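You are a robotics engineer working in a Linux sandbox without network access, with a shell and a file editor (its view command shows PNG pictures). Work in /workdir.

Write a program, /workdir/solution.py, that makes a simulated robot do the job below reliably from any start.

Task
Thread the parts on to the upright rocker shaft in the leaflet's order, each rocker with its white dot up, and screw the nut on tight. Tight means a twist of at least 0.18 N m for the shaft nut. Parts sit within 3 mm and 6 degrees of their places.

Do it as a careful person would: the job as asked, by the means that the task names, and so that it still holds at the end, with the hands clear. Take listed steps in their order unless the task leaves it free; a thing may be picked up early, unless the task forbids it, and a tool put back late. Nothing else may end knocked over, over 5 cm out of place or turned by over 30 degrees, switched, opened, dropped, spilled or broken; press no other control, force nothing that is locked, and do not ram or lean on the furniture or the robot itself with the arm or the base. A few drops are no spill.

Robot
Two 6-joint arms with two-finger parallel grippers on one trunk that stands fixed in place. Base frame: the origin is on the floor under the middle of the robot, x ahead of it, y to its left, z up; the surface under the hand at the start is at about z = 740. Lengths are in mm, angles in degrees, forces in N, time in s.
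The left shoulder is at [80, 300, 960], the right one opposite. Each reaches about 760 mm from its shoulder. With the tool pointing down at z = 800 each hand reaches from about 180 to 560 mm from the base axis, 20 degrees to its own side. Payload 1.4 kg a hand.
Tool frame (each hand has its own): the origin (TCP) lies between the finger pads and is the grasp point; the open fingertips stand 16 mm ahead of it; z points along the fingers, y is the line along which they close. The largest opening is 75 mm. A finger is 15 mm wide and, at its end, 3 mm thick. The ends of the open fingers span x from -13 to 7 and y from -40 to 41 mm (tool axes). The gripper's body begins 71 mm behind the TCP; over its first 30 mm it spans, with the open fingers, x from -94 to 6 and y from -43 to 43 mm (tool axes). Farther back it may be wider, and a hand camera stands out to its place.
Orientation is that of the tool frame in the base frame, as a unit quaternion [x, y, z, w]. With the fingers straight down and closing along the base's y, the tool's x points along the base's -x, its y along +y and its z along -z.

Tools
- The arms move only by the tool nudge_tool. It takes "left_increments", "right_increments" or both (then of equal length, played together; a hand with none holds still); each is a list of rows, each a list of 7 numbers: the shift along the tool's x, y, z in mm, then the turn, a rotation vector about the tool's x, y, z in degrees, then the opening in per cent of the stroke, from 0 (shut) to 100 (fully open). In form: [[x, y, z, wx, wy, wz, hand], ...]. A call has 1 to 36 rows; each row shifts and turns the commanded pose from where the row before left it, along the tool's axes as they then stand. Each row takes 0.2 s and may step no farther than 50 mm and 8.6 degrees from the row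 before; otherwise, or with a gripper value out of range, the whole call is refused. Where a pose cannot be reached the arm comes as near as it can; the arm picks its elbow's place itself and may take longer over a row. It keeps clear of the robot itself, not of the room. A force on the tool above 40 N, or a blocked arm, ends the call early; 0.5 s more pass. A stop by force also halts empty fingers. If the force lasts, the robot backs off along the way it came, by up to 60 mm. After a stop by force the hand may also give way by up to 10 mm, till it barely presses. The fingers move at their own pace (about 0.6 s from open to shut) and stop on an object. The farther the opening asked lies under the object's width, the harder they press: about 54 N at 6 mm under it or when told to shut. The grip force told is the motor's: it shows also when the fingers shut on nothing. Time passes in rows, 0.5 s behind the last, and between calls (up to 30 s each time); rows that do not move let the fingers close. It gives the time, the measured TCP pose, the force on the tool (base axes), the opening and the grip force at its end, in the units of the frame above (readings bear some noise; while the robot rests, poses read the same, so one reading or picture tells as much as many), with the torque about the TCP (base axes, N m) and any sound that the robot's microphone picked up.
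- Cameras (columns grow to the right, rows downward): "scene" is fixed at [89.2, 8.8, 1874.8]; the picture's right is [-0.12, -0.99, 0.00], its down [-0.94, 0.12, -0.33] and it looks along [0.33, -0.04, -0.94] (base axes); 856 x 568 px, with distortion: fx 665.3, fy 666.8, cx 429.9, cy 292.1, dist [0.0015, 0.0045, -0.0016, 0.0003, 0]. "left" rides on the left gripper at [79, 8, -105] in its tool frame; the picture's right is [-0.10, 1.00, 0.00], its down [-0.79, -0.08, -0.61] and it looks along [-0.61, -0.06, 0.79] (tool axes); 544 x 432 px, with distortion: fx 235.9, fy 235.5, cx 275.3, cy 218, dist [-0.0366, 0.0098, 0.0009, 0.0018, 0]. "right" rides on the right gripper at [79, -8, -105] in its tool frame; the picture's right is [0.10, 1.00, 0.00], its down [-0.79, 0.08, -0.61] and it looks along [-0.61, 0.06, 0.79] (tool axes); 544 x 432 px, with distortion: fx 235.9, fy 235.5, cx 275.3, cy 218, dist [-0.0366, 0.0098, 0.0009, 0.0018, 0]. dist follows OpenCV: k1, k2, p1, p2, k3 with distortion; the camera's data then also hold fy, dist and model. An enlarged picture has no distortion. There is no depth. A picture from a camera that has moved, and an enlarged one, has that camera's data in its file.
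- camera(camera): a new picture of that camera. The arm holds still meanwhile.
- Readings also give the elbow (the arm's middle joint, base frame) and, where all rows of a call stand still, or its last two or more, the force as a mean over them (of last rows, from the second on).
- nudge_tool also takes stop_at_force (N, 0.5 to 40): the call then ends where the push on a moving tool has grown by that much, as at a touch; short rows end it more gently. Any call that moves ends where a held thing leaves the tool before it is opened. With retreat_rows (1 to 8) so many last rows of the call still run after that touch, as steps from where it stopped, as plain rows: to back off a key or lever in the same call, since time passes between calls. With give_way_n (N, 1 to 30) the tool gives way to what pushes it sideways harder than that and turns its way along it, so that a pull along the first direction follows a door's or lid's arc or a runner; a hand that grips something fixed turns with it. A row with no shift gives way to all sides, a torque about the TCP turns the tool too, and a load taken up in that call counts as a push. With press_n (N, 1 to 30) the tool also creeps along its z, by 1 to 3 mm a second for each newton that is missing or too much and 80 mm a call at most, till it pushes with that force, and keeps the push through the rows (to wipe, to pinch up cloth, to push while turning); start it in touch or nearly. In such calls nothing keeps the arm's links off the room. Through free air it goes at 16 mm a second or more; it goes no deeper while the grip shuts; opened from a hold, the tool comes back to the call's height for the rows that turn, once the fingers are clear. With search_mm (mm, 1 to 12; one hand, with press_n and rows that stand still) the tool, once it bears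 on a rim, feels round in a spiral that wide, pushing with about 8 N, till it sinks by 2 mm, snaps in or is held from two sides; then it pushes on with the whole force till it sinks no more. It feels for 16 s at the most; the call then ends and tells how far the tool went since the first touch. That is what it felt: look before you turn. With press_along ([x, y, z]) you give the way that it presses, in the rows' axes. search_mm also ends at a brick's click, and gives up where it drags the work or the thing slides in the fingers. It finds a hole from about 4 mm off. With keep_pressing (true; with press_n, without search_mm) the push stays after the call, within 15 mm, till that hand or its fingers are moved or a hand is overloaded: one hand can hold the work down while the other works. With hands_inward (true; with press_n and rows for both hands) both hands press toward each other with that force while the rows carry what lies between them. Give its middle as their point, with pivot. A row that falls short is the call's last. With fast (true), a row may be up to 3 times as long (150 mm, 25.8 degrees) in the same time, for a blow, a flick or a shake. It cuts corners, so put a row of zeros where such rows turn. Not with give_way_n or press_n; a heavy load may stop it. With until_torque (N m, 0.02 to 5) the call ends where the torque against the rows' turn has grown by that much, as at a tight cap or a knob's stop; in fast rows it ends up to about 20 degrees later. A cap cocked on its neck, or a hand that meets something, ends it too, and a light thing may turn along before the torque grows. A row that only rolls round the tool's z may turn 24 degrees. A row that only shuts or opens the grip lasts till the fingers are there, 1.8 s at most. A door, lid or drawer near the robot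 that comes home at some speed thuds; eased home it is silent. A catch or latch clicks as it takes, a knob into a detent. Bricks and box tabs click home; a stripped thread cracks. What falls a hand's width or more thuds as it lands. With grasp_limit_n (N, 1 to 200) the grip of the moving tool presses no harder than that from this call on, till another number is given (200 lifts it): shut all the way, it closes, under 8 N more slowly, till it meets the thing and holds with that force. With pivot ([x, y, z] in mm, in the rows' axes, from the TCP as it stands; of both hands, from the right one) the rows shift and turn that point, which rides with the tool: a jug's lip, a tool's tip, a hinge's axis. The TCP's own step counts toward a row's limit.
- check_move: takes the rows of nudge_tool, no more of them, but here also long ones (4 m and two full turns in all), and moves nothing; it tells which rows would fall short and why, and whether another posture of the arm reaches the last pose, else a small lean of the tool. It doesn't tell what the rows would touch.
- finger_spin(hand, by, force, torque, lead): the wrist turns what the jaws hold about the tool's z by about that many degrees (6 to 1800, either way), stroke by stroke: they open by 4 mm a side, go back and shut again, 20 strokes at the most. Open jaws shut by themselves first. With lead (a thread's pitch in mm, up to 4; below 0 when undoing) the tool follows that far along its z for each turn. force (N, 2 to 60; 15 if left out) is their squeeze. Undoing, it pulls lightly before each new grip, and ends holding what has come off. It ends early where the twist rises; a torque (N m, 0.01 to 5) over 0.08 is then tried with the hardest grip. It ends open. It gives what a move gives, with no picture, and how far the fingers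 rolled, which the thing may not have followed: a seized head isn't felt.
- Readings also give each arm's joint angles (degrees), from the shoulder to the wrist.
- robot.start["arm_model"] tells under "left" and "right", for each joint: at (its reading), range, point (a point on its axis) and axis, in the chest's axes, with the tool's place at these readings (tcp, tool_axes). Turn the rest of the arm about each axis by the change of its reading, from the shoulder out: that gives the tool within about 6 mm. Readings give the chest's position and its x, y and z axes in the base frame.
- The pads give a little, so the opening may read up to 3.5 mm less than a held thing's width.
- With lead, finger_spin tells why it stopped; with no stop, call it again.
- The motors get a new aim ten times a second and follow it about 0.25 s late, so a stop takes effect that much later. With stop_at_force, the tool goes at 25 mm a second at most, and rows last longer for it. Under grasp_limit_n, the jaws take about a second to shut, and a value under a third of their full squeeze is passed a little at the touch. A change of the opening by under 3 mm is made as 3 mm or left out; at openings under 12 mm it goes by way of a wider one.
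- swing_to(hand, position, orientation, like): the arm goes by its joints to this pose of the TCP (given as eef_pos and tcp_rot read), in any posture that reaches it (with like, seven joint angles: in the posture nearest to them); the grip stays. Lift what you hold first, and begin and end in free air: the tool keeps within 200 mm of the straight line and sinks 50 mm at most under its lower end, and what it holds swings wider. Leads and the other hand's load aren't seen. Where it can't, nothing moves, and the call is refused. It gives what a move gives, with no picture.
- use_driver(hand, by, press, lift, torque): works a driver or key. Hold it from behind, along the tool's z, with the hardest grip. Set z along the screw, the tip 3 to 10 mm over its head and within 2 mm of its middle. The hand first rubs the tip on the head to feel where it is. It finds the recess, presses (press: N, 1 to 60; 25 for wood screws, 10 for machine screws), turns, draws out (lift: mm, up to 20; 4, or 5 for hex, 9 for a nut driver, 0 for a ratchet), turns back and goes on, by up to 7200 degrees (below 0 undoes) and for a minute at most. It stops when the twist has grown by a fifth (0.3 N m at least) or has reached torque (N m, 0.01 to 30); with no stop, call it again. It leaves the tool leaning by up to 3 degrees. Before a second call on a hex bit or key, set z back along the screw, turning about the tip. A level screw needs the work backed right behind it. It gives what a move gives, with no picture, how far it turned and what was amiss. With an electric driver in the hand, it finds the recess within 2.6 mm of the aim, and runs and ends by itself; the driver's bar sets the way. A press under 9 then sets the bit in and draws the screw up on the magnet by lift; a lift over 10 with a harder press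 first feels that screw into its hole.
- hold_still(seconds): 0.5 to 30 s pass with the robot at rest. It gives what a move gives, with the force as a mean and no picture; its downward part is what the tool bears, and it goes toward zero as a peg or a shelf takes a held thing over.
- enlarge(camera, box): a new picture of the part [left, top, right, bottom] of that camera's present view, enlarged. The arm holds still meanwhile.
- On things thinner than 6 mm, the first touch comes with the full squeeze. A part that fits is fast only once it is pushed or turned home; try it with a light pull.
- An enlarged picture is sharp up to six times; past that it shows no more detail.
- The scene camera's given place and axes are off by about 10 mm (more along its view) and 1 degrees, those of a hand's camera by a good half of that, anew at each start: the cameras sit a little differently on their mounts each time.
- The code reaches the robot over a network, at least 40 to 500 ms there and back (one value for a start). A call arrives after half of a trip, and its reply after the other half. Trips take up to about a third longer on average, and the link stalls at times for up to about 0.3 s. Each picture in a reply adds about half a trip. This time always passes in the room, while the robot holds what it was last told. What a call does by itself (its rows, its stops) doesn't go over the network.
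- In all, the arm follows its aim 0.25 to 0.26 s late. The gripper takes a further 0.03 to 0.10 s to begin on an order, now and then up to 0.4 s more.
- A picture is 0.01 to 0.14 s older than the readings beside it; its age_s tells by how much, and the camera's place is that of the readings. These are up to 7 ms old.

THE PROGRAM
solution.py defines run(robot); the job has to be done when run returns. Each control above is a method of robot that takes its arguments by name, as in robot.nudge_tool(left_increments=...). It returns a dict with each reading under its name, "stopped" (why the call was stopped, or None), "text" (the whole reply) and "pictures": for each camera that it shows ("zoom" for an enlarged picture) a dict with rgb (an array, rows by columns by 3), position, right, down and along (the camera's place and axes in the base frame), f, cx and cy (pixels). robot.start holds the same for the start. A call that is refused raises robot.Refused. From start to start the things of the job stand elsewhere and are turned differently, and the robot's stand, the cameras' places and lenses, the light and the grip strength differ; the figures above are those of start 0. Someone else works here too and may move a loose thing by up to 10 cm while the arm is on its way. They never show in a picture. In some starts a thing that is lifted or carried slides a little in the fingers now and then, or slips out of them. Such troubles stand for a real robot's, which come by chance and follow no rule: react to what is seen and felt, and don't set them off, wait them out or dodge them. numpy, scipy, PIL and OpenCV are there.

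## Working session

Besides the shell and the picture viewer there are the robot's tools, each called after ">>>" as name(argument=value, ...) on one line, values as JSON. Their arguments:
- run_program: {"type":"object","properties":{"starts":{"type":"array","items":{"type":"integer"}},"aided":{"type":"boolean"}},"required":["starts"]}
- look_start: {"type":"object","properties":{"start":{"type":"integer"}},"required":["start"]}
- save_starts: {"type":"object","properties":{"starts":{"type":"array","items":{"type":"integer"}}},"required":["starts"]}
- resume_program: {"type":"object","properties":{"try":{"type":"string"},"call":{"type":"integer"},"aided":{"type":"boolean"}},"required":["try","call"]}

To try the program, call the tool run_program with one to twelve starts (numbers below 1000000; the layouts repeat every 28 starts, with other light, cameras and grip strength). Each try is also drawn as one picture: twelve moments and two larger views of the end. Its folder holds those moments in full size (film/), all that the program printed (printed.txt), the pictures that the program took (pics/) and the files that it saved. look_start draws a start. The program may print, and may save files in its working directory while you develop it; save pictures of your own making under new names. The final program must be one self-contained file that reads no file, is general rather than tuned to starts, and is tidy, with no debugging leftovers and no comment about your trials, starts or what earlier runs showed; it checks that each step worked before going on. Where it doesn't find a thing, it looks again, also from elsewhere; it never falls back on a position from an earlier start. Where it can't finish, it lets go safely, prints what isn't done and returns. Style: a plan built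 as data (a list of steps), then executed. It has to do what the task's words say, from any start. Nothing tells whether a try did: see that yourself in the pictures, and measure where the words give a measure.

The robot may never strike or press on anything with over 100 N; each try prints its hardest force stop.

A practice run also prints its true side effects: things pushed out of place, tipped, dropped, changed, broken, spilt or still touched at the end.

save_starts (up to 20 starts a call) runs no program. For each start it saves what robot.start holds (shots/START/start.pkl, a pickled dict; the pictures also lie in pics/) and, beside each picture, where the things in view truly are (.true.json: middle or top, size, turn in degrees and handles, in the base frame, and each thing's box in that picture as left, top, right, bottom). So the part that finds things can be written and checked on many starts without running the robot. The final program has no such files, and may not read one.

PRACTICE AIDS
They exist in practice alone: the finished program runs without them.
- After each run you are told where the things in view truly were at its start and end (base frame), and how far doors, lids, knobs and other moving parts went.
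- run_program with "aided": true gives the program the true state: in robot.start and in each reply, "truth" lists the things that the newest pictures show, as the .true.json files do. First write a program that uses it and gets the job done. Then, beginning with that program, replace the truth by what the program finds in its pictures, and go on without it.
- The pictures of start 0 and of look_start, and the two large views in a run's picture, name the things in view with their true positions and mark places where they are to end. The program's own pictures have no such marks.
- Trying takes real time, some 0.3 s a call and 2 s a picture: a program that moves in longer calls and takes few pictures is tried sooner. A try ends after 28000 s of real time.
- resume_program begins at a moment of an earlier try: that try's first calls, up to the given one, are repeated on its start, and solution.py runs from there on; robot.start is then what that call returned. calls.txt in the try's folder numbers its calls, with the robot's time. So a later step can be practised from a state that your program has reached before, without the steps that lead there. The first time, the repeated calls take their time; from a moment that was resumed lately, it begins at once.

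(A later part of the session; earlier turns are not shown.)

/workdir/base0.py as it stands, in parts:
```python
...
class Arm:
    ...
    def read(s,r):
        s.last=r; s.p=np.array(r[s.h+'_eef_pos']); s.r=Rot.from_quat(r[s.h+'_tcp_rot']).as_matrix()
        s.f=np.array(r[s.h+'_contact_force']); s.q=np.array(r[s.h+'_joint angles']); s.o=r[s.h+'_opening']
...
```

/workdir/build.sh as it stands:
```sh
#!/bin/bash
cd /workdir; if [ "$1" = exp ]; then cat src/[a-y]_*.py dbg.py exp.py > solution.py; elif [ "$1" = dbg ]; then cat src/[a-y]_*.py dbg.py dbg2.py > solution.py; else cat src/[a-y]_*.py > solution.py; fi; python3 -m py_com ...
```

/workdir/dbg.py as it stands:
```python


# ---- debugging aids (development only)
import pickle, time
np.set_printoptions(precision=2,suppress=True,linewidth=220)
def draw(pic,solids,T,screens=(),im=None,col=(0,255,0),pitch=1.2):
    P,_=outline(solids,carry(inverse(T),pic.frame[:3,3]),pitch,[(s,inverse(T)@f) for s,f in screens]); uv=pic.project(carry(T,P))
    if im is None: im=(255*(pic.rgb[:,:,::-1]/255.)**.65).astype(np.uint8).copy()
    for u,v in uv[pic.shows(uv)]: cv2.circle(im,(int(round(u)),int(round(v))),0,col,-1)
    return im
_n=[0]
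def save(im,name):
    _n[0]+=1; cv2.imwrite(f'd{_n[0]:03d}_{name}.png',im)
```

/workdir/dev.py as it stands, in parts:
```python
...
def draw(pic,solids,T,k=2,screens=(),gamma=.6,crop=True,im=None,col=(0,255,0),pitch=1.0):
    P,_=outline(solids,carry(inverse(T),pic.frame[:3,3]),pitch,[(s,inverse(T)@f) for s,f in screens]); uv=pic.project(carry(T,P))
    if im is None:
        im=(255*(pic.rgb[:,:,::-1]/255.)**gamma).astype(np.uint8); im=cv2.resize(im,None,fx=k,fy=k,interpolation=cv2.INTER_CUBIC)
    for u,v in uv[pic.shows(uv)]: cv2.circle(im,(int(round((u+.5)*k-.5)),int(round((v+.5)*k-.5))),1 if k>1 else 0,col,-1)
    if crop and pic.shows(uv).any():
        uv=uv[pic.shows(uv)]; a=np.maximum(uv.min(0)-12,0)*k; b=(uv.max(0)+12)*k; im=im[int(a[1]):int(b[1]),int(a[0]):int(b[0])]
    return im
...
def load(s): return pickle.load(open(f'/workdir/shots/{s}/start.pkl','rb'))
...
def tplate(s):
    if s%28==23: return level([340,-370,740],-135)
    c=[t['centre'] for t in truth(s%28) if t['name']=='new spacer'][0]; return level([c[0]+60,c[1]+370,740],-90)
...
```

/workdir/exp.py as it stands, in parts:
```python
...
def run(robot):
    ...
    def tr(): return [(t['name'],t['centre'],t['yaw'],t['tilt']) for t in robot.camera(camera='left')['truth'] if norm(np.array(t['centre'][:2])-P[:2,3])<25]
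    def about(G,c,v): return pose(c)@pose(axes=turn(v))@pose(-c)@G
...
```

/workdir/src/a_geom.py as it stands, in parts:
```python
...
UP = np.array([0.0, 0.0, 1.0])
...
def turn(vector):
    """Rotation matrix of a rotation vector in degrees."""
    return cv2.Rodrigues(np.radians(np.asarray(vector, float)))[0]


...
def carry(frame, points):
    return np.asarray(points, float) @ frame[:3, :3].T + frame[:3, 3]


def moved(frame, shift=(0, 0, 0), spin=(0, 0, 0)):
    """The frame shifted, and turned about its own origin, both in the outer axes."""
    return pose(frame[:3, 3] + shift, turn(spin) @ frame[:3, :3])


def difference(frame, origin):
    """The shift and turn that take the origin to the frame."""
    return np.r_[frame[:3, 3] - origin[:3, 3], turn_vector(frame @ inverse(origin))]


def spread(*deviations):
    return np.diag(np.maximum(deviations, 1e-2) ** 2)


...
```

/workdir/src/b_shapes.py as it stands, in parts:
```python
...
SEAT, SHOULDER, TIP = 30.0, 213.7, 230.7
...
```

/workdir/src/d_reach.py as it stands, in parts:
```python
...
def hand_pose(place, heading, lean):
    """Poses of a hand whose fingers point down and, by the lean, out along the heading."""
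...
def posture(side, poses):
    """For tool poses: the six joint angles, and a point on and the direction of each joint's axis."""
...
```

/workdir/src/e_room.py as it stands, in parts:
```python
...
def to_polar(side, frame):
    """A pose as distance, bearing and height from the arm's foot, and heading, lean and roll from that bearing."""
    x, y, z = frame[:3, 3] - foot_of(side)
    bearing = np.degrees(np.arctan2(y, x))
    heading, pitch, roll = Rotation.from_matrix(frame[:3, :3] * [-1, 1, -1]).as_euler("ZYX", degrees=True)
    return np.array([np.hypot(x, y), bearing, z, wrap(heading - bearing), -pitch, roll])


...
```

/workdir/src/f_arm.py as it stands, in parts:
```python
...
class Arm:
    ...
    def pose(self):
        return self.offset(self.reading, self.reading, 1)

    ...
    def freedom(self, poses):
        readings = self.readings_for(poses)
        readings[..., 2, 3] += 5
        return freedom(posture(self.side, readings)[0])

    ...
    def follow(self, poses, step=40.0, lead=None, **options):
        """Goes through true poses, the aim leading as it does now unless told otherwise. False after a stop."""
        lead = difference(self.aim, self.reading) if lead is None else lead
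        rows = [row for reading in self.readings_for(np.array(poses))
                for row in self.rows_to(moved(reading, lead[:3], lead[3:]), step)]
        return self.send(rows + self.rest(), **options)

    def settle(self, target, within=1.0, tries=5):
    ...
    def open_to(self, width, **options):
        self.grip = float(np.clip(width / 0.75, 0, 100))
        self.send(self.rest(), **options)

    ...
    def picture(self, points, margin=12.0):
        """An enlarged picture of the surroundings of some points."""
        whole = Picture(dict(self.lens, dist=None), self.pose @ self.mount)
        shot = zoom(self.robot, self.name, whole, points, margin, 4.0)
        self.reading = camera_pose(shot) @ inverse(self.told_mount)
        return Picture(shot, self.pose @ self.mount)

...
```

```bash
cd /workdir && cat exp.py; echo ------------; cat exp_thread.py
```

```text
SH={'exhaust rocker':(rocker(36),(3.5,0)),'inlet rocker':(rocker(32),(1.5,0)),'shaft pedestal':(pedestal(),(0,-9)),'end collar':(collar(),(0,0)),'shaft nut':(nut(),(0,0)),'spacer spring':(spring(),(0,0))}
def tpose(t): return level([*t['centre'][:2],740],t['yaw'])@pose(-np.r_[SH[t['name']][1],0])
def see(arm,shape,frame,own,pts,name,tries=24,margin=12):
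    S=placed(shape,np.eye(4)); D=arm.doubt_at(frame[:3,3])+own
    pic=arm.picture(carry(frame,pts),margin+2*np.sqrt(np.trace(D[:3,:3]))); arm.hide_hand(pic); t=time.process_time()
    fit=locate(pic,S,frame,D,tries=tries)
    print(name,'q',round(fit.quality,2),'d',difference(fit.frame,frame),'sd',np.sqrt(np.diag(D)),'->',np.sqrt(np.diag(fit.doubt)),round(time.process_time()-t,2))
    save(draw(pic,S,fit.frame),name)
    return arm.learn(fit,frame,D)
def grasp(B,h,th,low=2.0):
    c,s=np.cos(np.radians(th)),np.sin(np.radians(th)); fw=turn([0,0,h])[:,0]
    return hand_pose(B[:3,3]+UP*(16*c+5*s+low)-fw*(16*s-5*c),h,th)
def say(a,t,T=None): print(t,'lead',difference(a.aim,a.reading),'miss',difference(T,a.pose) if T is not None else '','F',a.force,'o',a.opening,a.reply['stopped'] or '')
def run(robot):
    T=robot.start['truth']; sp=[t for t in T if t['name']=='new spacer'][0]['centre']; P=level([sp[0]+60,sp[1]+370,740],-90)
    L,R=Arm(robot,'left'),Arm(robot,'right')
    sh=np.array([[*P[:2,3],z,9] for z in range(750,968,8)]); room=Room([sh],[box((0,-2000,0),(2000,2000,765))])
    for a in (L,R):
        print('cam',a.calibrate_camera(),difference(a.mount,a.told_mount))
        a.travel(from_polar(a.side,[230,50*a.side,-10,0,10,0])[0],room)
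    T=[t for t in robot.camera(camera='scene')['truth'] if t['name'] in SH]
    a=L; base=to_polar(a.side,P)[1]
    pts=[[x,y,0] for x in(-50,50) for y in (-40,40)]+[[0,0,228]]
    for dh,r,z,th in ((0,170,170,10),(-40,150,230,25),(40,150,230,25),(0,110,245,35)):
        h=base+dh; G=hand_pose(P[:3,3]+turn([0,0,h])@[-r,0,z],h,th); a.travel(G,room); 
        see(a,plate()+shaft(),P,spread(0,0,0,0,0,0),pts,'plate',60 if dh==0 else 20)
    def tr(): return [(t['name'],t['centre'],t['yaw'],t['tilt']) for t in robot.camera(camera='left')['truth'] if norm(np.array(t['centre'][:2])-P[:2,3])<25]
    def about(G,c,v): return pose(c)@pose(axes=turn(v))@pose(-c)@G
    name,low='shaft nut',5; t=[t for t in T if t['name']==name][0]; B=tpose(t); opts=[]
    for h in to_polar(a.side,B)[1]+np.arange(-60,61,10):
        G=grasp(B,h,35,low); opts.append((min(a.freedom(G),30)+min(Room([sh],[]).clearance(a.side,G[None],50)[0],20)*3,h))
    f,h=max(opts); shape=SH[name][0]; S=placed(shape,np.eye(4)); pp=[[x,y,z] for x in(-14,14) for y in(-14,14) for z in(0,18)]
    a.open_to(48,grasp_limit_n=200); G=moved(grasp(B,h,35,low),[0,0,55]); a.travel(G,room)
    B=see(a,shape,B,spread(3,3,0,0,0,1),pp,'part'); G=grasp(B,h,35,low); a.follow([moved(G,[0,0,10])],12,lead=a.droop)
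    B=see(a,shape,B,spread(1,1,1,0,0,1),pp,'part'); G=grasp(B,h,35,low)
    a.settle(G,1.5); say(a,' fine',G); before=inverse(a.pose)@B
    a.open_to(0); a.follow([moved(G,[0,0,60])],12,lead=a.droop); hh=base
    A=level(P[:3,3]+[0,0,TIP+24],yaw_of(B)-h+hh); G=A@inverse(before); a.travel(G,room); a.follow([moved(G,[0,0,-14])],8,lead=a.droop); say(a,'over',G)
    pic=a.picture(np.vstack([carry(A,pp),P[:3,3]+[0,0,170]]),10); scr=placed(fingers(round(a.opening))+[PALM],a.pose)
    fit=locate(pic,S,a.pose@before,spread(2,2,2,2,2,2),scr); held=inverse(a.pose)@fit.frame; print('held q',fit.quality,difference(fit.frame,a.pose@before))
    im=draw(pic,S,fit.frame,scr); top=moved(P,[0,0,TIP]); SS=placed(shaft(),pose([0,0,-TIP])); D=a.doubt_at(top[:3,3]); fit=locate(pic,SS,top,D,tries=8)
    print('shaft q',fit.quality,difference(fit.frame,top)); save(draw(pic,SS,fit.frame,im=im,col=(255,0,255)),'over'); top=a.learn(fit,top,D)
    G=level(top[:3,3],yaw_of(a.pose@held))@inverse(held)
    for d in (5,2,0,-2,-4):
        a.follow([moved(G,[0,0,d])],3); say(a,f'nut {d}',moved(G,[0,0,d]))
    print(tr()); save(draw(a.picture([a.pose[:3,3]],25),S,np.eye(4)),'nut')
    dn=(a.aim[:3,:3].T@-UP).tolist()
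    a.send(a.rest(5),press_n=6,press_along=dn,search_mm=5); say(a,'search',G); print(a.reply['text'][:400]); print(tr()); a.aim=a.reading.copy()
    c=(a.pose@held)[:3,3]; G=a.pose; prev=0
    def arc(a0,a1,step=6):
        n=int(abs(a1-a0)/step)+1; v=a.aim[:3,:3].T@UP*(a1-a0)/n; return [[0,0,0,*v.tolist(),a.grip]]*n
    piv=held[:3,3].tolist()
    for k in range(9):
        a.send(arc(prev,-50)+a.rest(),pivot=piv,press_n=4,press_along=dn); print('stroke',k,a.pose[:3,3]+a.pose[:3,:3]@piv-c,'h',to_polar(1,a.pose)[3:],'F',a.force,a.reply['left_torque'],a.reply.get('heard'),a.reply['stopped'],a.opening)
        a.open_to(42); print('  ',tr()); a.send(arc(-50,50,8)+a.rest(),pivot=piv); print('   back',a.pose[:3,3]+a.pose[:3,:3]@piv-c); a.open_to(0,grasp_limit_n=25); prev=50
        if a.opening<20: break
    save(draw(a.picture([a.pose[:3,3]],25),S,np.eye(4)),'nut')
------------
SH={'exhaust rocker':(rocker(36),(3.5,0)),'inlet rocker':(rocker(32),(1.5,0)),'shaft pedestal':(pedestal(),(0,-9)),'end collar':(collar(),(0,0)),'shaft nut':(nut(),(0,0)),'spacer spring':(spring(),(0,0))}
def tpose(t): return level([*t['centre'][:2],740],t['yaw'])@pose(-np.r_[SH[t['name']][1],0])
def see(arm,shape,frame,own,pts,name,tries=24,margin=12):
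    S=placed(shape,np.eye(4)); D=arm.doubt_at(frame[:3,3])+own
    pic=arm.picture(carry(frame,pts),margin+2*np.sqrt(np.trace(D[:3,:3]))); arm.hide_hand(pic); t=time.process_time()
    fit=locate(pic,S,frame,D,tries=tries)
    print(name,'q',round(fit.quality,2),'d',difference(fit.frame,frame),'sd',np.sqrt(np.diag(D)),'->',np.sqrt(np.diag(fit.doubt)),round(time.process_time()-t,2))
    save(draw(pic,S,fit.frame),name)
    return arm.learn(fit,frame,D)
def grasp(B,h,th,low=2.0):
    c,s=np.cos(np.radians(th)),np.sin(np.radians(th)); fw=turn([0,0,h])[:,0]
    return hand_pose(B[:3,3]+UP*(16*c+5*s+low)-fw*(16*s-5*c),h,th)
def say(a,t,T=None): print(t,'lead',difference(a.aim,a.reading),'miss',difference(T,a.pose) if T is not None else '','F',a.force,'o',a.opening,a.reply['stopped'] or '')
def run(robot):
    T=robot.start['truth']; sp=[t for t in T if t['name']=='new spacer'][0]['centre']; P=level([sp[0]+60,sp[1]+370,740],-90)
    L,R=Arm(robot,'left'),Arm(robot,'right')
    sh=np.array([[*P[:2,3],z,9] for z in range(750,968,8)]); room=Room([sh],[box((0,-2000,0),(2000,2000,765))])
    for a in (L,R):
        print('cam',a.calibrate_camera(),difference(a.mount,a.told_mount))
        a.travel(from_polar(a.side,[230,50*a.side,-10,0,10,0])[0],room)
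    T=[t for t in robot.camera(camera='scene')['truth'] if t['name'] in SH]
    a=L; base=to_polar(a.side,P)[1]
    pts=[[x,y,0] for x in(-50,50) for y in (-40,40)]+[[0,0,228]]
    for dh,r,z,th in ((0,170,170,10),(-40,150,230,25),(40,150,230,25),(0,110,245,35)):
        h=base+dh; G=hand_pose(P[:3,3]+turn([0,0,h])@[-r,0,z],h,th); a.travel(G,room); 
        see(a,plate()+shaft(),P,spread(0,0,0,0,0,0),pts,'plate',60 if dh==0 else 20)
    seat=SEAT; balls=[sh]
    def tr(): return [(t['name'],t['centre'],t['yaw'],t['tilt']) for t in robot.camera(camera='left')['truth'] if norm(np.array(t['centre'][:2])-P[:2,3])<25]
    for name,ht,low,light in (('inlet rocker',14,4,8),('shaft pedestal',18,8,5),('spacer spring',20,8,8),('shaft nut',14,5,0)):
        opts=[]
        for t in T:
            if t['name']!=name: continue
            B=tpose(t); ax=t['yaw']+(90 if 'ped' in name else 0)
            for h in (ax,ax+180) if name[-3:] in('ker','tal') else to_polar(a.side,B)[1]+np.arange(-60,61,10):
                G=grasp(B,h,35,low); opts.append((min(a.freedom(G),30)+min(Room([sh],[]).clearance(a.side,G[None],50)[0],20)*3,h,B,t))
        f,h,B,t=max(opts,key=lambda o:o[0]); print(name,f,h,B[:3,3],t['yaw']); shape=SH[name][0]; S=placed(shape,np.eye(4))
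        a.open_to(48,grasp_limit_n=200); G=moved(grasp(B,h,35,low),[0,0,55]); a.travel(G,room)
        pp=[[x,y,z] for x in(-38,42) for y in(-32,15) for z in(0,18)] if name[-3:] in('ker','tal') else [[x,y,z] for x in(-14,14) for y in(-14,14) for z in(0,18)]
        B=see(a,shape,B,spread(1,1,0,0,0,1),pp,'part'); G=grasp(B,h,35,low)
        a.follow([moved(G,[0,0,8])],12); a.settle(G,1.5); say(a,' fine',G)
        before=inverse(a.pose)@B
        a.open_to(0); a.follow([moved(G,[0,0,60])],12)
        hh=base; th=35
        A=level(P[:3,3]+[0,0,TIP+14],yaw_of(B)-h+hh); G=A@inverse(before); a.travel(G,room); a.settle(G,1.5); say(a,'over',G)
        pic=a.picture(np.vstack([carry(A,pp),P[:3,3]+[0,0,150]]),10); scr=placed(fingers(round(a.opening))+[PALM],a.pose)
        fit=locate(pic,S,a.pose@before,spread(2,2,2,2,2,2),scr); held=inverse(a.pose)@fit.frame; print('held q',fit.quality,difference(fit.frame,a.pose@before))
        im=draw(pic,S,fit.frame,scr); top=moved(P,[0,0,TIP]); SS=placed(shaft(seat),pose([0,0,-TIP])); D=a.doubt_at(top[:3,3]); fit=locate(pic,SS,top,D,tries=8)
        print('shaft q',fit.quality,difference(fit.frame,top)); save(draw(pic,SS,fit.frame,im=im,col=(255,0,255)),'over'); top=a.learn(fit,top,D)
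        G=level(top[:3,3],yaw_of(a.pose@held))@inverse(held)
        a.follow([moved(G,[0,0,7])],6); a.follow([moved(G,[0,0,3])],6); say(a,'al',moved(G,[0,0,3])); lead=difference(a.aim,a.reading)
        def about(G,c,v): return pose(c)@pose(axes=turn(v))@pose(-c)@G
        if name=='shaft nut': break
        a.follow([moved(G,[0,0,-55])],5,lead=lead); G=moved(G,[0,0,-55]); say(a,'on',G)
        a.open_to(0,grasp_limit_n=light); print(a.reply['left_gripper_force'],a.opening); c=top[:3,3]+[0,0,-55+(ht+low)/2]; y=G[:3,1].copy()
        for k in (8,16,25):
            a.follow([about(G,c,-y*k)],6,lead=lead); say(a,'lean',about(G,c,-y*k)); print('   ',a.reply['left_torque'])
        G=about(G,c,-y*25); print(tr()); hd=inverse(G)@level(top[:3,3]+[0,0,-55],yaw_of(top@pose()) *0+yaw_of(B)-h+hh)
        pic=a.picture(carry(a.pose@hd,pp),10); scr=placed(fingers(round(a.opening))+[PALM],a.pose); fit=locate(pic,S,a.pose@hd,spread(2,2,2,2,2,2),scr); print('held',fit.quality,difference(fit.frame,a.pose@hd),yaw_of(fit.frame),tilt_of(fit.frame)); save(draw(pic,S,fit.frame,scr),'lean')
        a.open_to(0,grasp_limit_n=15)
        D=TIP-55-seat
        for d in (D*.33,D*.66,D-10,D-3,D):
            a.follow([moved(G,[0,0,-d])],8,lead=lead); say(a,'down',moved(G,[0,0,-d]))
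        print(tr()); a.open_to(a.opening+10); print(a.reply.get('heard'))
        G=moved(a.pose,-60*a.pose[:3,2]); a.follow([G],10,lead=lead); say(a,'back',G); print(tr())
        seat+=ht
    for d in (0,2,4,6,8):
        a.follow([moved(G,[0,0,-d])],3,lead=lead); say(a,f'nut {d}',moved(G,[0,0,-d]))
    print(tr()); save(draw(a.picture([a.pose[:3,3]],25),S,np.eye(4)),'nut')
    c=top[:3,3]; z=-4
    for k in range(8):
        z0=(a.pose[2,3]-G[2,3])
        way=[moved(about(G,c,UP*an),[0,0,z0-2]) for an in (np.arange(0,-51,-5) if k==0 else np.arange(50,-51,-5))]
        a.follow(way,12,lead=lead); say(a,f'stroke {k} z {a.pose[2,3]-G[2,3]:.1f}',way[-1]); print('   ',a.reply['left_torque'],a.reply.get('heard'))
        z0=(a.pose[2,3]-G[2,3]); a.open_to(40); a.follow([moved(about(G,c,UP*an),[0,0,z0]) for an in np.arange(-50,51,10)],20,lead=lead*0); print(tr()); a.open_to(0,grasp_limit_n=20)
    save(draw(a.picture([a.pose[:3,3]],25),S,np.eye(4)),'nut')
```

View /workdir/start0/pics/000_scene.png

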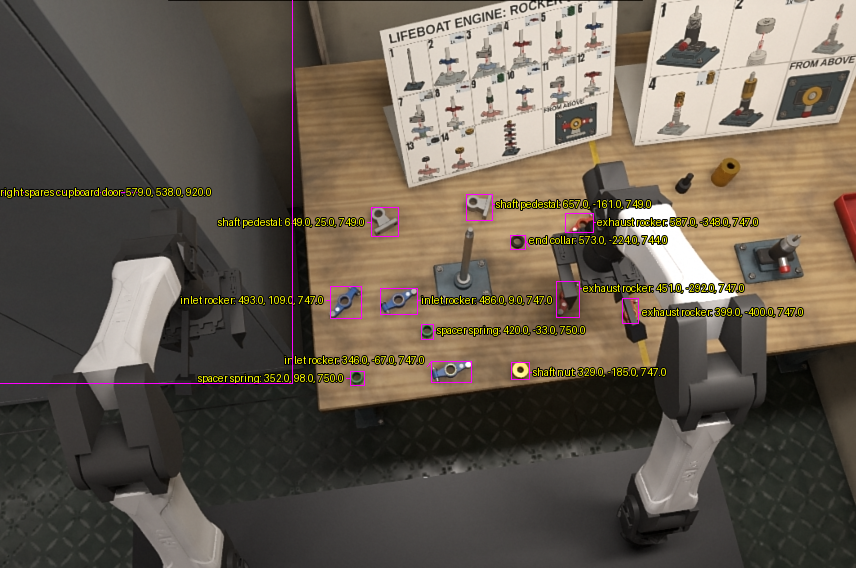

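```bash
cd /workdir && ls runs; ls runs/012*; cat runs/012*/printed.txt; python3 -c "
import json;d=json.load(open('shots/2/pics/000_scene.true.json'));print(d.keys())
for t in d['things']: print(t)"
```

```text
002_start1
004_start0
005_start2
006_start2
007_start2
008_start10
008_start2
008_start20
009_start2
010_start2
011_start12
011_start14
011_start2
012_start2
calls.txt
d001_plate.png
d002_plate.png
d003_plate.png
d004_plate.png
d005_part.png
d006_part.png
d007_over.png
d008_nut.png
d009_nut.png
film
film.png
pics
printed.txt
solution.py
cam 0.9836073611134944 [ 13.59  -2.4  -13.57  -0.18   0.06   0.1 ]
cam 0.9696018529060647 [-3.41 -2.34  1.5   0.21  0.22  0.31]
plate q 0.78 d [-2.46 -2.15 -6.49  0.66  0.84 -2.36] sd [26.86 24.49 19.08  2.74  3.06  2.58] -> [1.86 1.49 2.31 0.39 0.44 0.4 ] 1.04
plate q 0.87 d [-2.9   0.99  0.73  0.06  0.29  0.06] sd [5.15 5.05 4.14 0.79 0.89 0.49] -> [0.42 1.62 1.76 0.3  0.27 0.27] 0.32
plate q 0.82 d [ 2.1   2.1   1.59  0.08  0.01 -0.03] sd [3.43 3.55 2.2  0.76 0.53 0.35] -> [1.49 0.27 1.54 0.27 0.29 0.24] 0.28
plate q 0.82 d [ 1.76 -0.15  1.05 -0.15 -0.16  0.07] sd [2.04 1.81 1.88 0.33 0.35 0.34] -> [0.9  0.71 1.27 0.23 0.23 0.24] 0.47
part q 0.94 d [-1.5  -3.6   2.45  0.02  0.04  0.02] sd [3.97 4.7  4.72 0.36 0.46 1.04] -> [0.71 0.96 0.95 0.29 0.31 1.04] 0.06
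part q 0.89 d [ 0.13  0.38  0.1   0.06  0.05 -0.  ] sd [2.36 2.82 1.78 0.32 0.34 1.04] -> [0.66 0.85 0.6  0.25 0.27 1.04] 0.06
 fine lead [-3.85  0.06 -8.11  0.56  0.56  0.09] miss [ 0.05  0.83  1.05  0.2   0.07 -0.02] F [-0.6  0.3  0.9] o 47.9 
over lead [-0.19 -1.31  6.3  -0.76 -1.06 -0.01] miss [ 0.57 -0.07 19.4  -0.57 -0.76  0.22] F [ 3.9 -1.5  1.3] o 26.2 
held q 0.8815384048450968 [-0.18 -0.52 -0.22  0.18  0.12 -0.  ]
shaft q 0.8719768479471119 [-0.94 -0.72 -0.22 -0.01 -0.04  0.01]
nut 5 lead [ 0.02 -2.06  6.97 -0.86 -1.33 -0.06] miss [ 0.28 -0.41  0.73 -0.27 -0.37 -0.06] F [ 7.  -3.5  1.4] o 26.2 
nut 2 lead [-0.01 -1.8   6.29 -0.86 -1.26 -0.06] miss [-0.01  0.26 -0.68  0.    0.07  0.01] F [ 4.  -2.1  1.3] o 26.2 
nut 0 lead [ 0.04 -1.76  6.01 -0.85 -1.19 -0.05] miss [ 0.06  0.04 -0.28  0.    0.07  0.01] F [ 2.6 -2.4  0.7] o 26.2 
nut -2 lead [ 0.07 -1.83  6.22 -0.85 -1.12 -0.05] miss [ 0.03 -0.08  0.21  0.    0.07  0.01] F [ 3.7 -0.3  1.7] o 26.2 
nut -4 lead [ 0.47 -2.32  7.44 -0.89 -1.18 -0.07] miss [ 0.38 -0.5   1.21 -0.04 -0.06 -0.02] F [ 3.3 -2.4  1. ] o 26.2 
[('shaft nut', [405.0, 40.0, 972.0], -114.0, 0)]
search lead [-1.63 -6.62 12.64  7.71  3.87  5.97] miss [-1.59 -5.77  9.68  8.44  4.99  6.14] F [-4.5 -1.8  9.6] o 26.2 
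time: 70.6
left_eef_pos: [407.1, 49.0, 978.3]
left_tcp_rot: [0.349, 0.859, -0.161, 0.338]
left_contact_force: [-4.5, -1.8, 9.6]
left_mean force: [-2.23, -1.53, 7.3]
left_torque: [0.17, -0.34, -0.17]
left_opening: 26.2
left_gripper_force: 50.3
left_joint angles: [32.7, 6.0, 0.0, 106.8, 24.1, 79.8, -7.4]
left_elbow: [100.1, 274.1, 1223.1]
right_eef_pos: [210.6, -478.8, 949.2]
right_tcp_rot: [0.422, 
[('shaft nut', [405.0, 40.0, 972.0], -120.0, 0)]
stroke 0 [-1.07  0.4  -0.52] h [-52.21  45.88  -4.78] F [-6.  -4.4  7.5] [-0.1, -0.33, 0.05] None None 26.2
   [('shaft nut', [405.0, 40.0, 971.0], -167.0, 0)]
   back [ -6.07  54.14 -42.4 ]
dict_keys(['time_s', 'things'])
{'name': 'inlet rocker', 'centre': [512.0, 92.0, 747.0], 'size': [71.0, 27.0, 14.0], 'yaw': 135.0, 'tilt': 0, 'foot_top_z': [740.0, 754.0], 'box': [414, 222, 460, 241]}
{'name': 'shaft pedestal', 'centre': [320.0, 188.0, 749.0], 'size': [48.0, 46.0, 18.0], 'yaw': -82.0, 'tilt': 0, 'foot_top_z': [740.0, 758.0], 'box': [285, 277, 321, 315]}
{'name': 'exhaust rocker', 'centre': [274.0, -207.0, 747.0], 'size': [75.0, 27.0, 14.0], 'yaw': 136.0, 'tilt': 0, 'foot_top_z': [740.0, 754.0], 'box': [483, 469, 538, 492]}
{'name': 'spacer spring', 'centre': [309.0, 36.0, 750.0], 'size': [22.0, 22.0, 20.0], 'yaw': -92.0, 'tilt': 0, 'foot_top_z': [740.0, 760.0], 'box': [376, 350, 392, 368]}
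{'name': 'inlet rocker', 'centre': [639.0, 214.0, 747.0], 'size': [71.0, 27.0, 14.0], 'yaw': -34.0, 'tilt': 0, 'foot_top_z': [740.0, 754.0], 'box': [401, 122, 444, 145]}
{'name': 'shaft pedestal', 'centre': [296.0, -109.0, 749.0], 'size': [48.0, 46.0, 18.0], 'yaw': 145.0, 'tilt': 0, 'foot_top_z': [740.0, 758.0], 'box': [440, 405, 474, 443]}
{'name': 'exhaust rocker', 'centre': [454.0, -214.0, 747.0], 'size': [75.0, 27.0, 14.0], 'yaw': -167.0, 'tilt': 0, 'foot_top_z': [740.0, 754.0], 'box': [573, 356, 604, 406]}
{'name': 'spacer spring', 'centre': [291.0, 265.0, 750.0], 'size': [22.0, 22.0, 20.0], 'yaw': -9.0, 'tilt': 0, 'foot_top_z': [740.0, 760.0], 'box': [246, 269, 263, 287]}
{'name': 'inlet rocker', 'centre': [500.0, -68.0, 747.0], 'size': [71.0, 27.0, 14.0], 'yaw': 6.0, 'tilt': 0, 'foot_top_z': [740.0, 754.0], 'box': [502, 277, 534, 321]}
{'name': 'shaft pedestal', 'centre': [429.0, 177.0, 749.0], 'size': [48.0, 46.0, 18.0], 'yaw': 31.0, 'tilt': 0, 'foot_top_z': [740.0, 758.0], 'box': [343, 227, 376, 260]}
{'name': 'exhaust rocker', 'centre': [534.0, -235.0, 747.0], 'size': [75.0, 27.0, 14.0], 'yaw': -89.0, 'tilt': 0, 'foot_top_z': [740.0, 754.0], 'box': [605, 325, 637, 354]}
{'name': 'end collar', 'centre': [500.0, -15.0, 744.0], 'size': [26.0, 26.0, 8.0], 'yaw': -62.0, 'tilt': 0, 'foot_top_z': [740.0, 748.0], 'box': [481, 270, 499, 288]}
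{'name': 'shaft nut', 'centre': [579.0, 0.0, 747.0], 'size': [28.0, 28.0, 14.0], 'yaw': -127.0, 'tilt': 0, 'foot_top_z': [740.0, 754.0], 'box': [503, 223, 522, 243]}
{'name': 'new nozzle', 'centre': [435.0, -330.0, 767.0], 'size': [24.0, 24.0, 54.0], 'yaw': 90.0, 'tilt': 0, 'foot_top_z': [740.0, 794.0], 'box': [640, 431, 652, 448]}
{'name': 'new spacer', 'centre': [345.0, -330.0, 746.0], 'size': [24.0, 24.0, 12.0], 'yaw': 90.0, 'tilt': 0, 'foot_top_z': [740.0, 752.0]}
{'name': 'rusty spacer', 'centre': [535.0, -330.0, 746.0], 'size': [24.0, 24.0, 12.0], 'yaw': 90.0, 'tilt': 0, 'foot_top_z': [740.0, 752.0]}
```

```bash
cd /workdir && cat > t15.py <<'E'
from dev import *
def grasp(B,h,th,low=2.0):
    c,s=np.cos(np.radians(th)),np.sin(np.radians(th)); fw=turn([0,0,h])[:,0]
    return hand_pose(B[:3,3]+UP*(16*c+5*s+low)-fw*(16*s-5*c),h,th)
seen=set()
for s in range(28):
    P=tplate(s); k=tuple(P[:2,3].round(-1))
    if k in seen: continue
    seen.add(k); N=moved(P,[0,0,TIP-6])
    for side in (1,-1):
        b=to_polar(side,P)[1]; out=[]
        for th in (20,25,30,35,40,45,50,55):
            dh=np.arange(-100,101,2); G=np.array([grasp(N,b+d,th,5) for d in dh]); G[:,2,3]+=8
            f=freedom(posture(side,G)[0]); ok=dh[f>=0]
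            out.append(f'{th}:{ok.min()}..{ok.max()}' if len(ok) else f'{th}:-')
        print(s,k,side,round(b),' '.join(out))
d=load(0); print([ (j['range']) for j in d['arm_model']['left']['joints']] if 'joints' in d['arm_model']['left'] else d['arm_model']['left'])
E
python3 t15.py
```

```text
0 (np.float64(500.0), np.float64(-110.0)) 1 -43 20:- 25:- 30:- 35:- 40:- 45:-24..24 50:-36..36 55:-44..44
0 (np.float64(500.0), np.float64(-110.0)) -1 23 20:-30..30 25:-50..50 30:-58..58 35:-64..64 40:-66..66 45:-68..68 50:-70..70 55:-70..70
1 (np.float64(460.0), np.float64(-60.0)) 1 -42 20:- 25:- 30:-22..22 35:-42..42 40:-52..52 45:-56..56 50:-60..60 55:-64..64
1 (np.float64(460.0), np.float64(-60.0)) -1 31 20:-48..48 25:-60..60 30:-64..64 35:-68..68 40:-70..70 45:-72..72 50:-72..72 55:-72..72
2 (np.float64(400.0), np.float64(40.0)) 1 -37 20:-64..64 25:-68..68 30:-72..72 35:-74..74 40:-74..74 45:-74..74 50:-74..74 55:-74..74
2 (np.float64(400.0), np.float64(40.0)) -1 45 20:-28..28 25:-50..50 30:-58..58 35:-64..64 40:-66..66 45:-68..68 50:-70..70 55:-70..70
3 (np.float64(400.0), np.float64(140.0)) 1 -25 20:-80..80 25:-80..80 30:-80..80 35:-80..80 40:-78..78 45:-78..78 50:-76..76 55:-76..76
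3 (np.float64(400.0), np.float64(140.0)) -1 52 20:- 25:- 30:- 35:-20..20 40:-38..38 45:-48..48 50:-54..54 55:-58..58
4 (np.float64(400.0), np.float64(90.0)) 1 -31 20:-72..72 25:-76..76 30:-76..76 35:-76..76 40:-76..76 45:-76..76 50:-76..76 55:-74..74
4 (np.float64(400.0), np.float64(90.0)) -1 49 20:- 25:- 30:-36..36 35:-50..50 40:-56..56 45:-62..62 50:-64..64 55:-66..66
5 (np.float64(560.0), np.float64(40.0)) 1 -28 20:- 25:- 30:- 35:-20..20 40:-38..38 45:-48..48 50:-54..54 55:-58..58
5 (np.float64(560.0), np.float64(40.0)) -1 34 20:- 25:- 30:- 35:- 40:- 45:-26..26 50:-38..38 55:-46..46
7 (np.float64(460.0), np.float64(-110.0)) 1 -46 20:- 25:- 30:- 35:- 40:-32..32 45:-44..44 50:-50..50 55:-56..56
7 (np.float64(460.0), np.float64(-110.0)) -1 26 20:-60..60 25:-68..68 30:-70..70 35:-72..72 40:-74..74 45:-74..74 50:-74..74 55:-74..74
9 (np.float64(400.0), np.float64(-110.0)) 1 -50 20:- 25:- 30:-18..18 35:-40..40 40:-50..50 45:-56..56 50:-60..60 55:-64..64
9 (np.float64(400.0), np.float64(-110.0)) -1 29 20:-76..76 25:-78..78 30:-78..78 35:-78..78 40:-78..78 45:-76..76 50:-76..76 55:-76..76
12 (np.float64(400.0), np.float64(-60.0)) 1 -46 20:- 25:-40..40 30:-54..54 35:-60..60 40:-64..64 45:-66..66 50:-68..68 55:-70..70
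12 (np.float64(400.0), np.float64(-60.0)) -1 35 20:-68..68 25:-72..72 30:-74..74 35:-74..74 40:-76..76 45:-76..76 50:-74..74 55:-74..74
14 (np.float64(460.0), np.float64(-10.0)) 1 -38 20:- 25:-34..34 30:-52..52 35:-58..58 40:-64..64 45:-66..66 50:-68..68 55:-70..70
14 (np.float64(460.0), np.float64(-10.0)) -1 36 20:-10..10 25:-46..46 30:-56..56 35:-62..62 40:-66..66 45:-68..68 50:-70..70 55:-70..70
23 (np.float64(340.0), np.float64(-370.0)) 1 -67 20:- 25:- 30:- 35:- 40:- 45:- 50:- 55:-
23 (np.float64(340.0), np.float64(-370.0)) -1 -14 20:-92..92 25:-88..88 30:-86..86 35:-82..82 40:-80..80 45:-78..78 50:-76..76 55:-74..74
{'at': [-0.27, 26.74, 0.0, 93.29, 59.89, 90.33, -0.35], 'range': [[-148.0, 173.0], [-88.0, 118.0], [0.0, 0.0], [2.0, 175.0], [-88.0, 88.0], [2.0, 178.0], [-118.0, 118.0]], 'point': [[60.0, 300.0, -40.9], [80.0, 300.1, 0.0], [80.0, 300.1, 0.0], [198.8, 300.6, 235.8], [440.9, 301.8, 165.1], [480.5, 302.0, 91.1], [441.1, 302.0, 55.8]], 'axis': [[0.0, 0.0, -1.0], [-0.0047, 1.0, 0.0], [0.0, 0.0, 0.0], [-0.0047, 1.0, 0.0], [-0.0047, 1.0, 0.0], [1.0, 0.0047, 0.0013], [-0.0012, -0.0058, 1.0]], 'slides': [False, False, False, False, False, False, False], 'tcp': [397.2, 302.8, -75.3], 'tool_axes': [[-1.0, 0.0013, -0.0012], [0.0013, 1.0, 0.0058], [0.0012, 0.0058, -1.0]]}
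```

```bash
cd /workdir && python3 - <<'E'
s=open('exp.py').read()
i=s.index("    dn=(a.aim[:3,:3].T@-UP).tolist()")
s=s[:i]+'''    c=top[:3,3]; G0=a.pose; z=0; prev=0; W=56; tq=lambda: a.reply['left_torque']
    def at(an,dz): return moved(about(G0,c,UP*an),[0,0,dz])
    lead=difference(a.aim,a.reading)
    for k in range(26):
        way=[at(an,z-1.0) for an in np.linspace(prev,-W,int(abs(prev+W)/7.5)+2)[1:]]
        a.follow(way,16,lead=lead); print('stroke',k,'miss',difference(at(-W,z),a.pose),'F',a.force,tq(),a.reply.get('heard'),a.reply['stopped'],a.opening,a.reply['left_gripper_force'],a.reply['time'])
        z-=1.5*(prev+W)/360
        a.open_to(44); print('  ',tq(),tr())
        a.follow([at(an,z) for an in np.linspace(-W,W,16)[1:]],16,lead=a.droop); m=difference(at(W,z),a.pose); a.settle(at(W,z),1.5,2); print('   back',m,difference(at(W,z),a.pose),difference(a.aim,a.reading),tq())
        a.open_to(0,grasp_limit_n=12 if k<22 else 20); prev=W; lead=difference(a.aim,a.reading)*.5+a.droop*.5
        if a.opening<20: break
    save(draw(a.picture([a.pose[:3,3]],25),S,np.eye(4)),'nut')
    a.open_to(50); a.follow([moved(a.pose,[0,0,50])],10)
'''
open('exp.py','w').write(s)
E
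./build.sh exp
```

```text
(no output)
```

>>> run_program(starts=[2], aided=true)

```text
start 2: the program ran to its end; ended at 69 s after 40 calls; force stops 0; side effects: none; picture: runs/013_start2/film.png
truly, at the start (base frame, mm): inlet rocker middle [512.0, 92.0, 747.0], turned 135.0 degrees; shaft pedestal middle [320.0, 188.0, 749.0], turned -82.0 degrees; exhaust rocker middle [274.0, -207.0, 747.0], turned 136.0 degrees; spacer spring middle [309.0, 36.0, 750.0], turned -92.0 degrees; inlet rocker middle [639.0, 214.0, 747.0], turned -34.0 degrees; shaft pedestal middle [296.0, -109.0, 749.0], turned 145.0 degrees; exhaust rocker middle [454.0, -214.0, 747.0], turned -167.0 degrees; spacer spring middle [291.0, 265.0, 750.0], turned -9.0 degrees; inlet rocker middle [500.0, -68.0, 747.0], turned 6.0 degrees; shaft pedestal middle [429.0, 177.0, 749.0], turned 31.0 degrees; exhaust rocker middle [534.0, -235.0, 747.0], turned -89.0 degrees; end collar middle [500.0, -15.0, 744.0], turned -62.0 degrees; shaft nut middle [579.0, 0.0, 747.0], turned -127.0 degrees; new nozzle middle [435.0, -330.0, 767.0], turned 90.0 degrees; new spacer middle [345.0, -330.0, 746.0], turned 90.0 degrees; rusty spacer middle [535.0, -330.0, 746.0], turned 90.0 degrees
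truly, at the end (base frame, mm): inlet rocker middle [512.0, 92.0, 747.0], turned 135.0 degrees; shaft pedestal middle [320.0, 188.0, 749.0], turned -82.0 degrees; exhaust rocker middle [274.0, -207.0, 747.0], turned 136.0 degrees; spacer spring middle [309.0, 36.0, 750.0], turned -92.0 degrees; inlet rocker middle [639.0, 214.0, 747.0], turned -34.0 degrees; shaft pedestal middle [296.0, -109.0, 749.0], turned 145.0 degrees; exhaust rocker middle [454.0, -214.0, 747.0], turned -167.0 degrees; spacer spring middle [291.0, 265.0, 750.0], turned -9.0 degrees; inlet rocker middle [500.0, -68.0, 747.0], turned 6.0 degrees; shaft pedestal middle [429.0, 177.0, 749.0], turned 31.0 degrees; exhaust rocker middle [534.0, -235.0, 747.0], turned -89.0 degrees; end collar middle [500.0, -15.0, 744.0], turned -62.0 degrees; shaft nut middle [571.0, 3.0, 747.0], turned -124.0 degrees; new spacer middle [345.0, -330.0, 746.0], turned 90.0 degrees; new nozzle middle [435.0, -330.0, 767.0], turned 90.0 degrees; scrap tray middle [405.0, -750.0, 755.0], turned -90.0 degrees
truly, parts that move: right spares cupboard door turns from 0 (shut) to 105 (open) degrees: 0 at the start, 0 to 0 on the way, 0 at the end
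cam 0.9836073611134944 [ 13.59  -2.4  -13.57  -0.18   0.06   0.1 ]
cam 0.9696018529060647 [-3.41 -2.34  1.5   0.21  0.22  0.31]
plate q 0.79 d [-2.58 -2.2  -6.41  0.62  0.86 -2.35] sd [26.88 24.48 19.05  2.74  3.06  2.58] -> [1.84 1.49 2.31 0.38 0.43 0.4 ] 1.05
plate q 0.86 d [-2.83  1.09  0.62  0.11  0.29  0.06] sd [5.1  5.02 4.1  0.78 0.89 0.49] -> [0.43 1.61 1.76 0.3  0.27 0.27] 0.33
plate q 0.82 d [ 2.43  2.2   1.42  0.12  0.05 -0.06] sd [3.34 3.56 2.09 0.76 0.52 0.35] -> [1.47 0.27 1.52 0.27 0.29 0.24] 0.3
plate q 0.82 d [ 2.04 -0.44  1.17 -0.17 -0.18  0.12] sd [2.06 1.82 1.69 0.33 0.36 0.34] -> [0.86 0.69 1.21 0.23 0.23 0.24] 0.48
part q 0.9 d [-2.26 -3.51  1.25  0.05  0.09  0.04] sd [3.82 4.69 4.51 0.35 0.43 1.04] -> [0.7  0.96 0.96 0.29 0.31 1.04] 0.07
part q 0.89 d [-0.07  0.24 -0.26  0.06  0.09  0.  ] sd [2.35 2.82 1.77 0.32 0.33 1.04] -> [0.65 0.85 0.61 0.25 0.26 1.04] 0.06
 fine lead [-4.35 -1.68 -8.47  0.21  0.83 -0.05] miss [ 0.08 -0.22  0.85  0.02 -0.15 -0.07] F [-2.5  1.8  1. ] o 47.9 
over lead [-0.71  0.04  3.02 -0.38 -0.97 -0.08] miss [ 0.34  0.59 17.07 -0.18 -0.76  0.05] F [ 5.2 -2.9  2. ] o 0.0 
held q 0.3193582322360943 [ 0.8  -0.61  1.7  -0.64  0.4   0.01]
shaft q 0.8869919464953533 [-1.22 -0.83  0.03  0.01 -0.02  0.05]
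nut 5 lead [-0.95  0.81  3.41 -0.44 -1.14 -0.18] miss [-0.21  0.52  0.57 -0.24 -0.21 -0.11] F [ 3.9 -1.9  0.6] o 0.0 
nut 2 lead [-0.42  0.39  3.35 -0.37 -1.04 -0.07] miss [ 0.54 -0.44 -0.08  0.06  0.1   0.11] F [ 3.5 -2.2  1.5] o 0.0 
nut 0 lead [-0.43 -0.05  1.69 -0.3  -0.71 -0.12] miss [ 0.04 -0.43 -1.67  0.07  0.33 -0.04] F [ 1.5 -0.9  0.3] o 0.0 
nut -2 lead [-0.69  0.1   0.23 -0.24 -0.37 -0.17] miss [-0.2   0.16 -1.46  0.07  0.33 -0.04] F [-1.  -0.2  0.1] o 0.0 
nut -4 lead [-1.09 -0.26 -2.12 -0.17 -0.04 -0.21] miss [-0.34 -0.35 -2.37  0.07  0.33 -0.04] F [ 1.9 -0.2  1.9] o 0.0 
[]
stroke 0 miss [ 2.41  1.56 -0.46  0.05  0.37 -0.15] F [-4.8  1.  -1.3] [0.02, -0.08, 0.01] None None 0.0 35.3 54.1
   [0.01, 0.03, 0.01] []
   back [ 1.68  0.46 -1.58  0.43 -0.   -0.04] [ 0.47  0.55 -0.15  0.25 -0.03  0.14] [ 0.97  0.47 -1.66  0.48 -0.24 -0.06] [-0.03, 0.03, 0.01]
```

```bash
cd /workdir && cut -c1-260 runs/013_start2/calls.txt | sed -n 14,32p
```

```text
14 26.8 s nudge_tool
15 31.4 s nudge_tool
16 31.7 s enlarge
17 33.7 s nudge_tool
18 33.9 s enlarge
19 35.5 s nudge_tool
20 36.6 s nudge_tool
21 38.8 s nudge_tool
22 42.6 s nudge_tool
23 44.0 s nudge_tool
24 44.2 s enlarge
25 45.8 s nudge_tool
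26 47.0 s nudge_tool
27 48.1 s nudge_tool
28 49.5 s nudge_tool
29 50.8 s nudge_tool
30 51.1 s camera
31 51.4 s enlarge
32 54.1 s nudge_tool
```

```bash
cd /workdir && cat >> dbg.py <<'E'
class Spy:
    def __init__(s,r): s.r=r; s.start=r.start; s.Refused=r.Refused; s.n=0; s.f=open('log.txt','w')
    def __getattr__(s,k):
        def call(**kw):
            o=getattr(s.r,k)(**kw); s.n+=1
            if k=='nudge_tool':
                h='left' if 'left_increments' in kw else 'right'
                s.f.write(f"{s.n} t{o['time']} {h} rows{len(kw[h+'_increments'])} g{kw[h+'_increments'][-1][6]:.0f} { {a:b for a,b in kw.items() if 'incr' not in a} } pos{o[h+'_eef_pos']} o{o[h+'_opening']} gf{o[h+'_gripper_force']} F{o[h+'_contact_force']} T{o[h+'_torque']} heard={o.get('heard')} stop={o['stopped']}\n")
            else: s.f.write(f"{s.n} {k} {kw}\n")
            if o.get('truth'): s.truth=o['truth']
            s.f.flush(); return o
        return call
E
python3 - <<'E'
s=open('/workdir/exp.py').read()
s=s.replace("def run(robot):\n","def run(robot):\n    robot=Spy(robot)\n")
i=s.index("    a.open_to(48,grasp_limit_n=200)"); j=s.index("    pic=a.picture(np.vstack([carry(A,pp)")
body=s[i:j]
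s=s[:i]+"    for attempt in range(3):\n"+''.join('    '+l+'\n' for l in body.splitlines()).replace("spread(3,3,0,0,0,1)","spread(8,8,0,0,0,1)")+"        if a.opening>20: break\n"+s[j:]
open('/workdir/exp.py','w').write(s)
E
./build.sh exp
```

```text
(no output)
```

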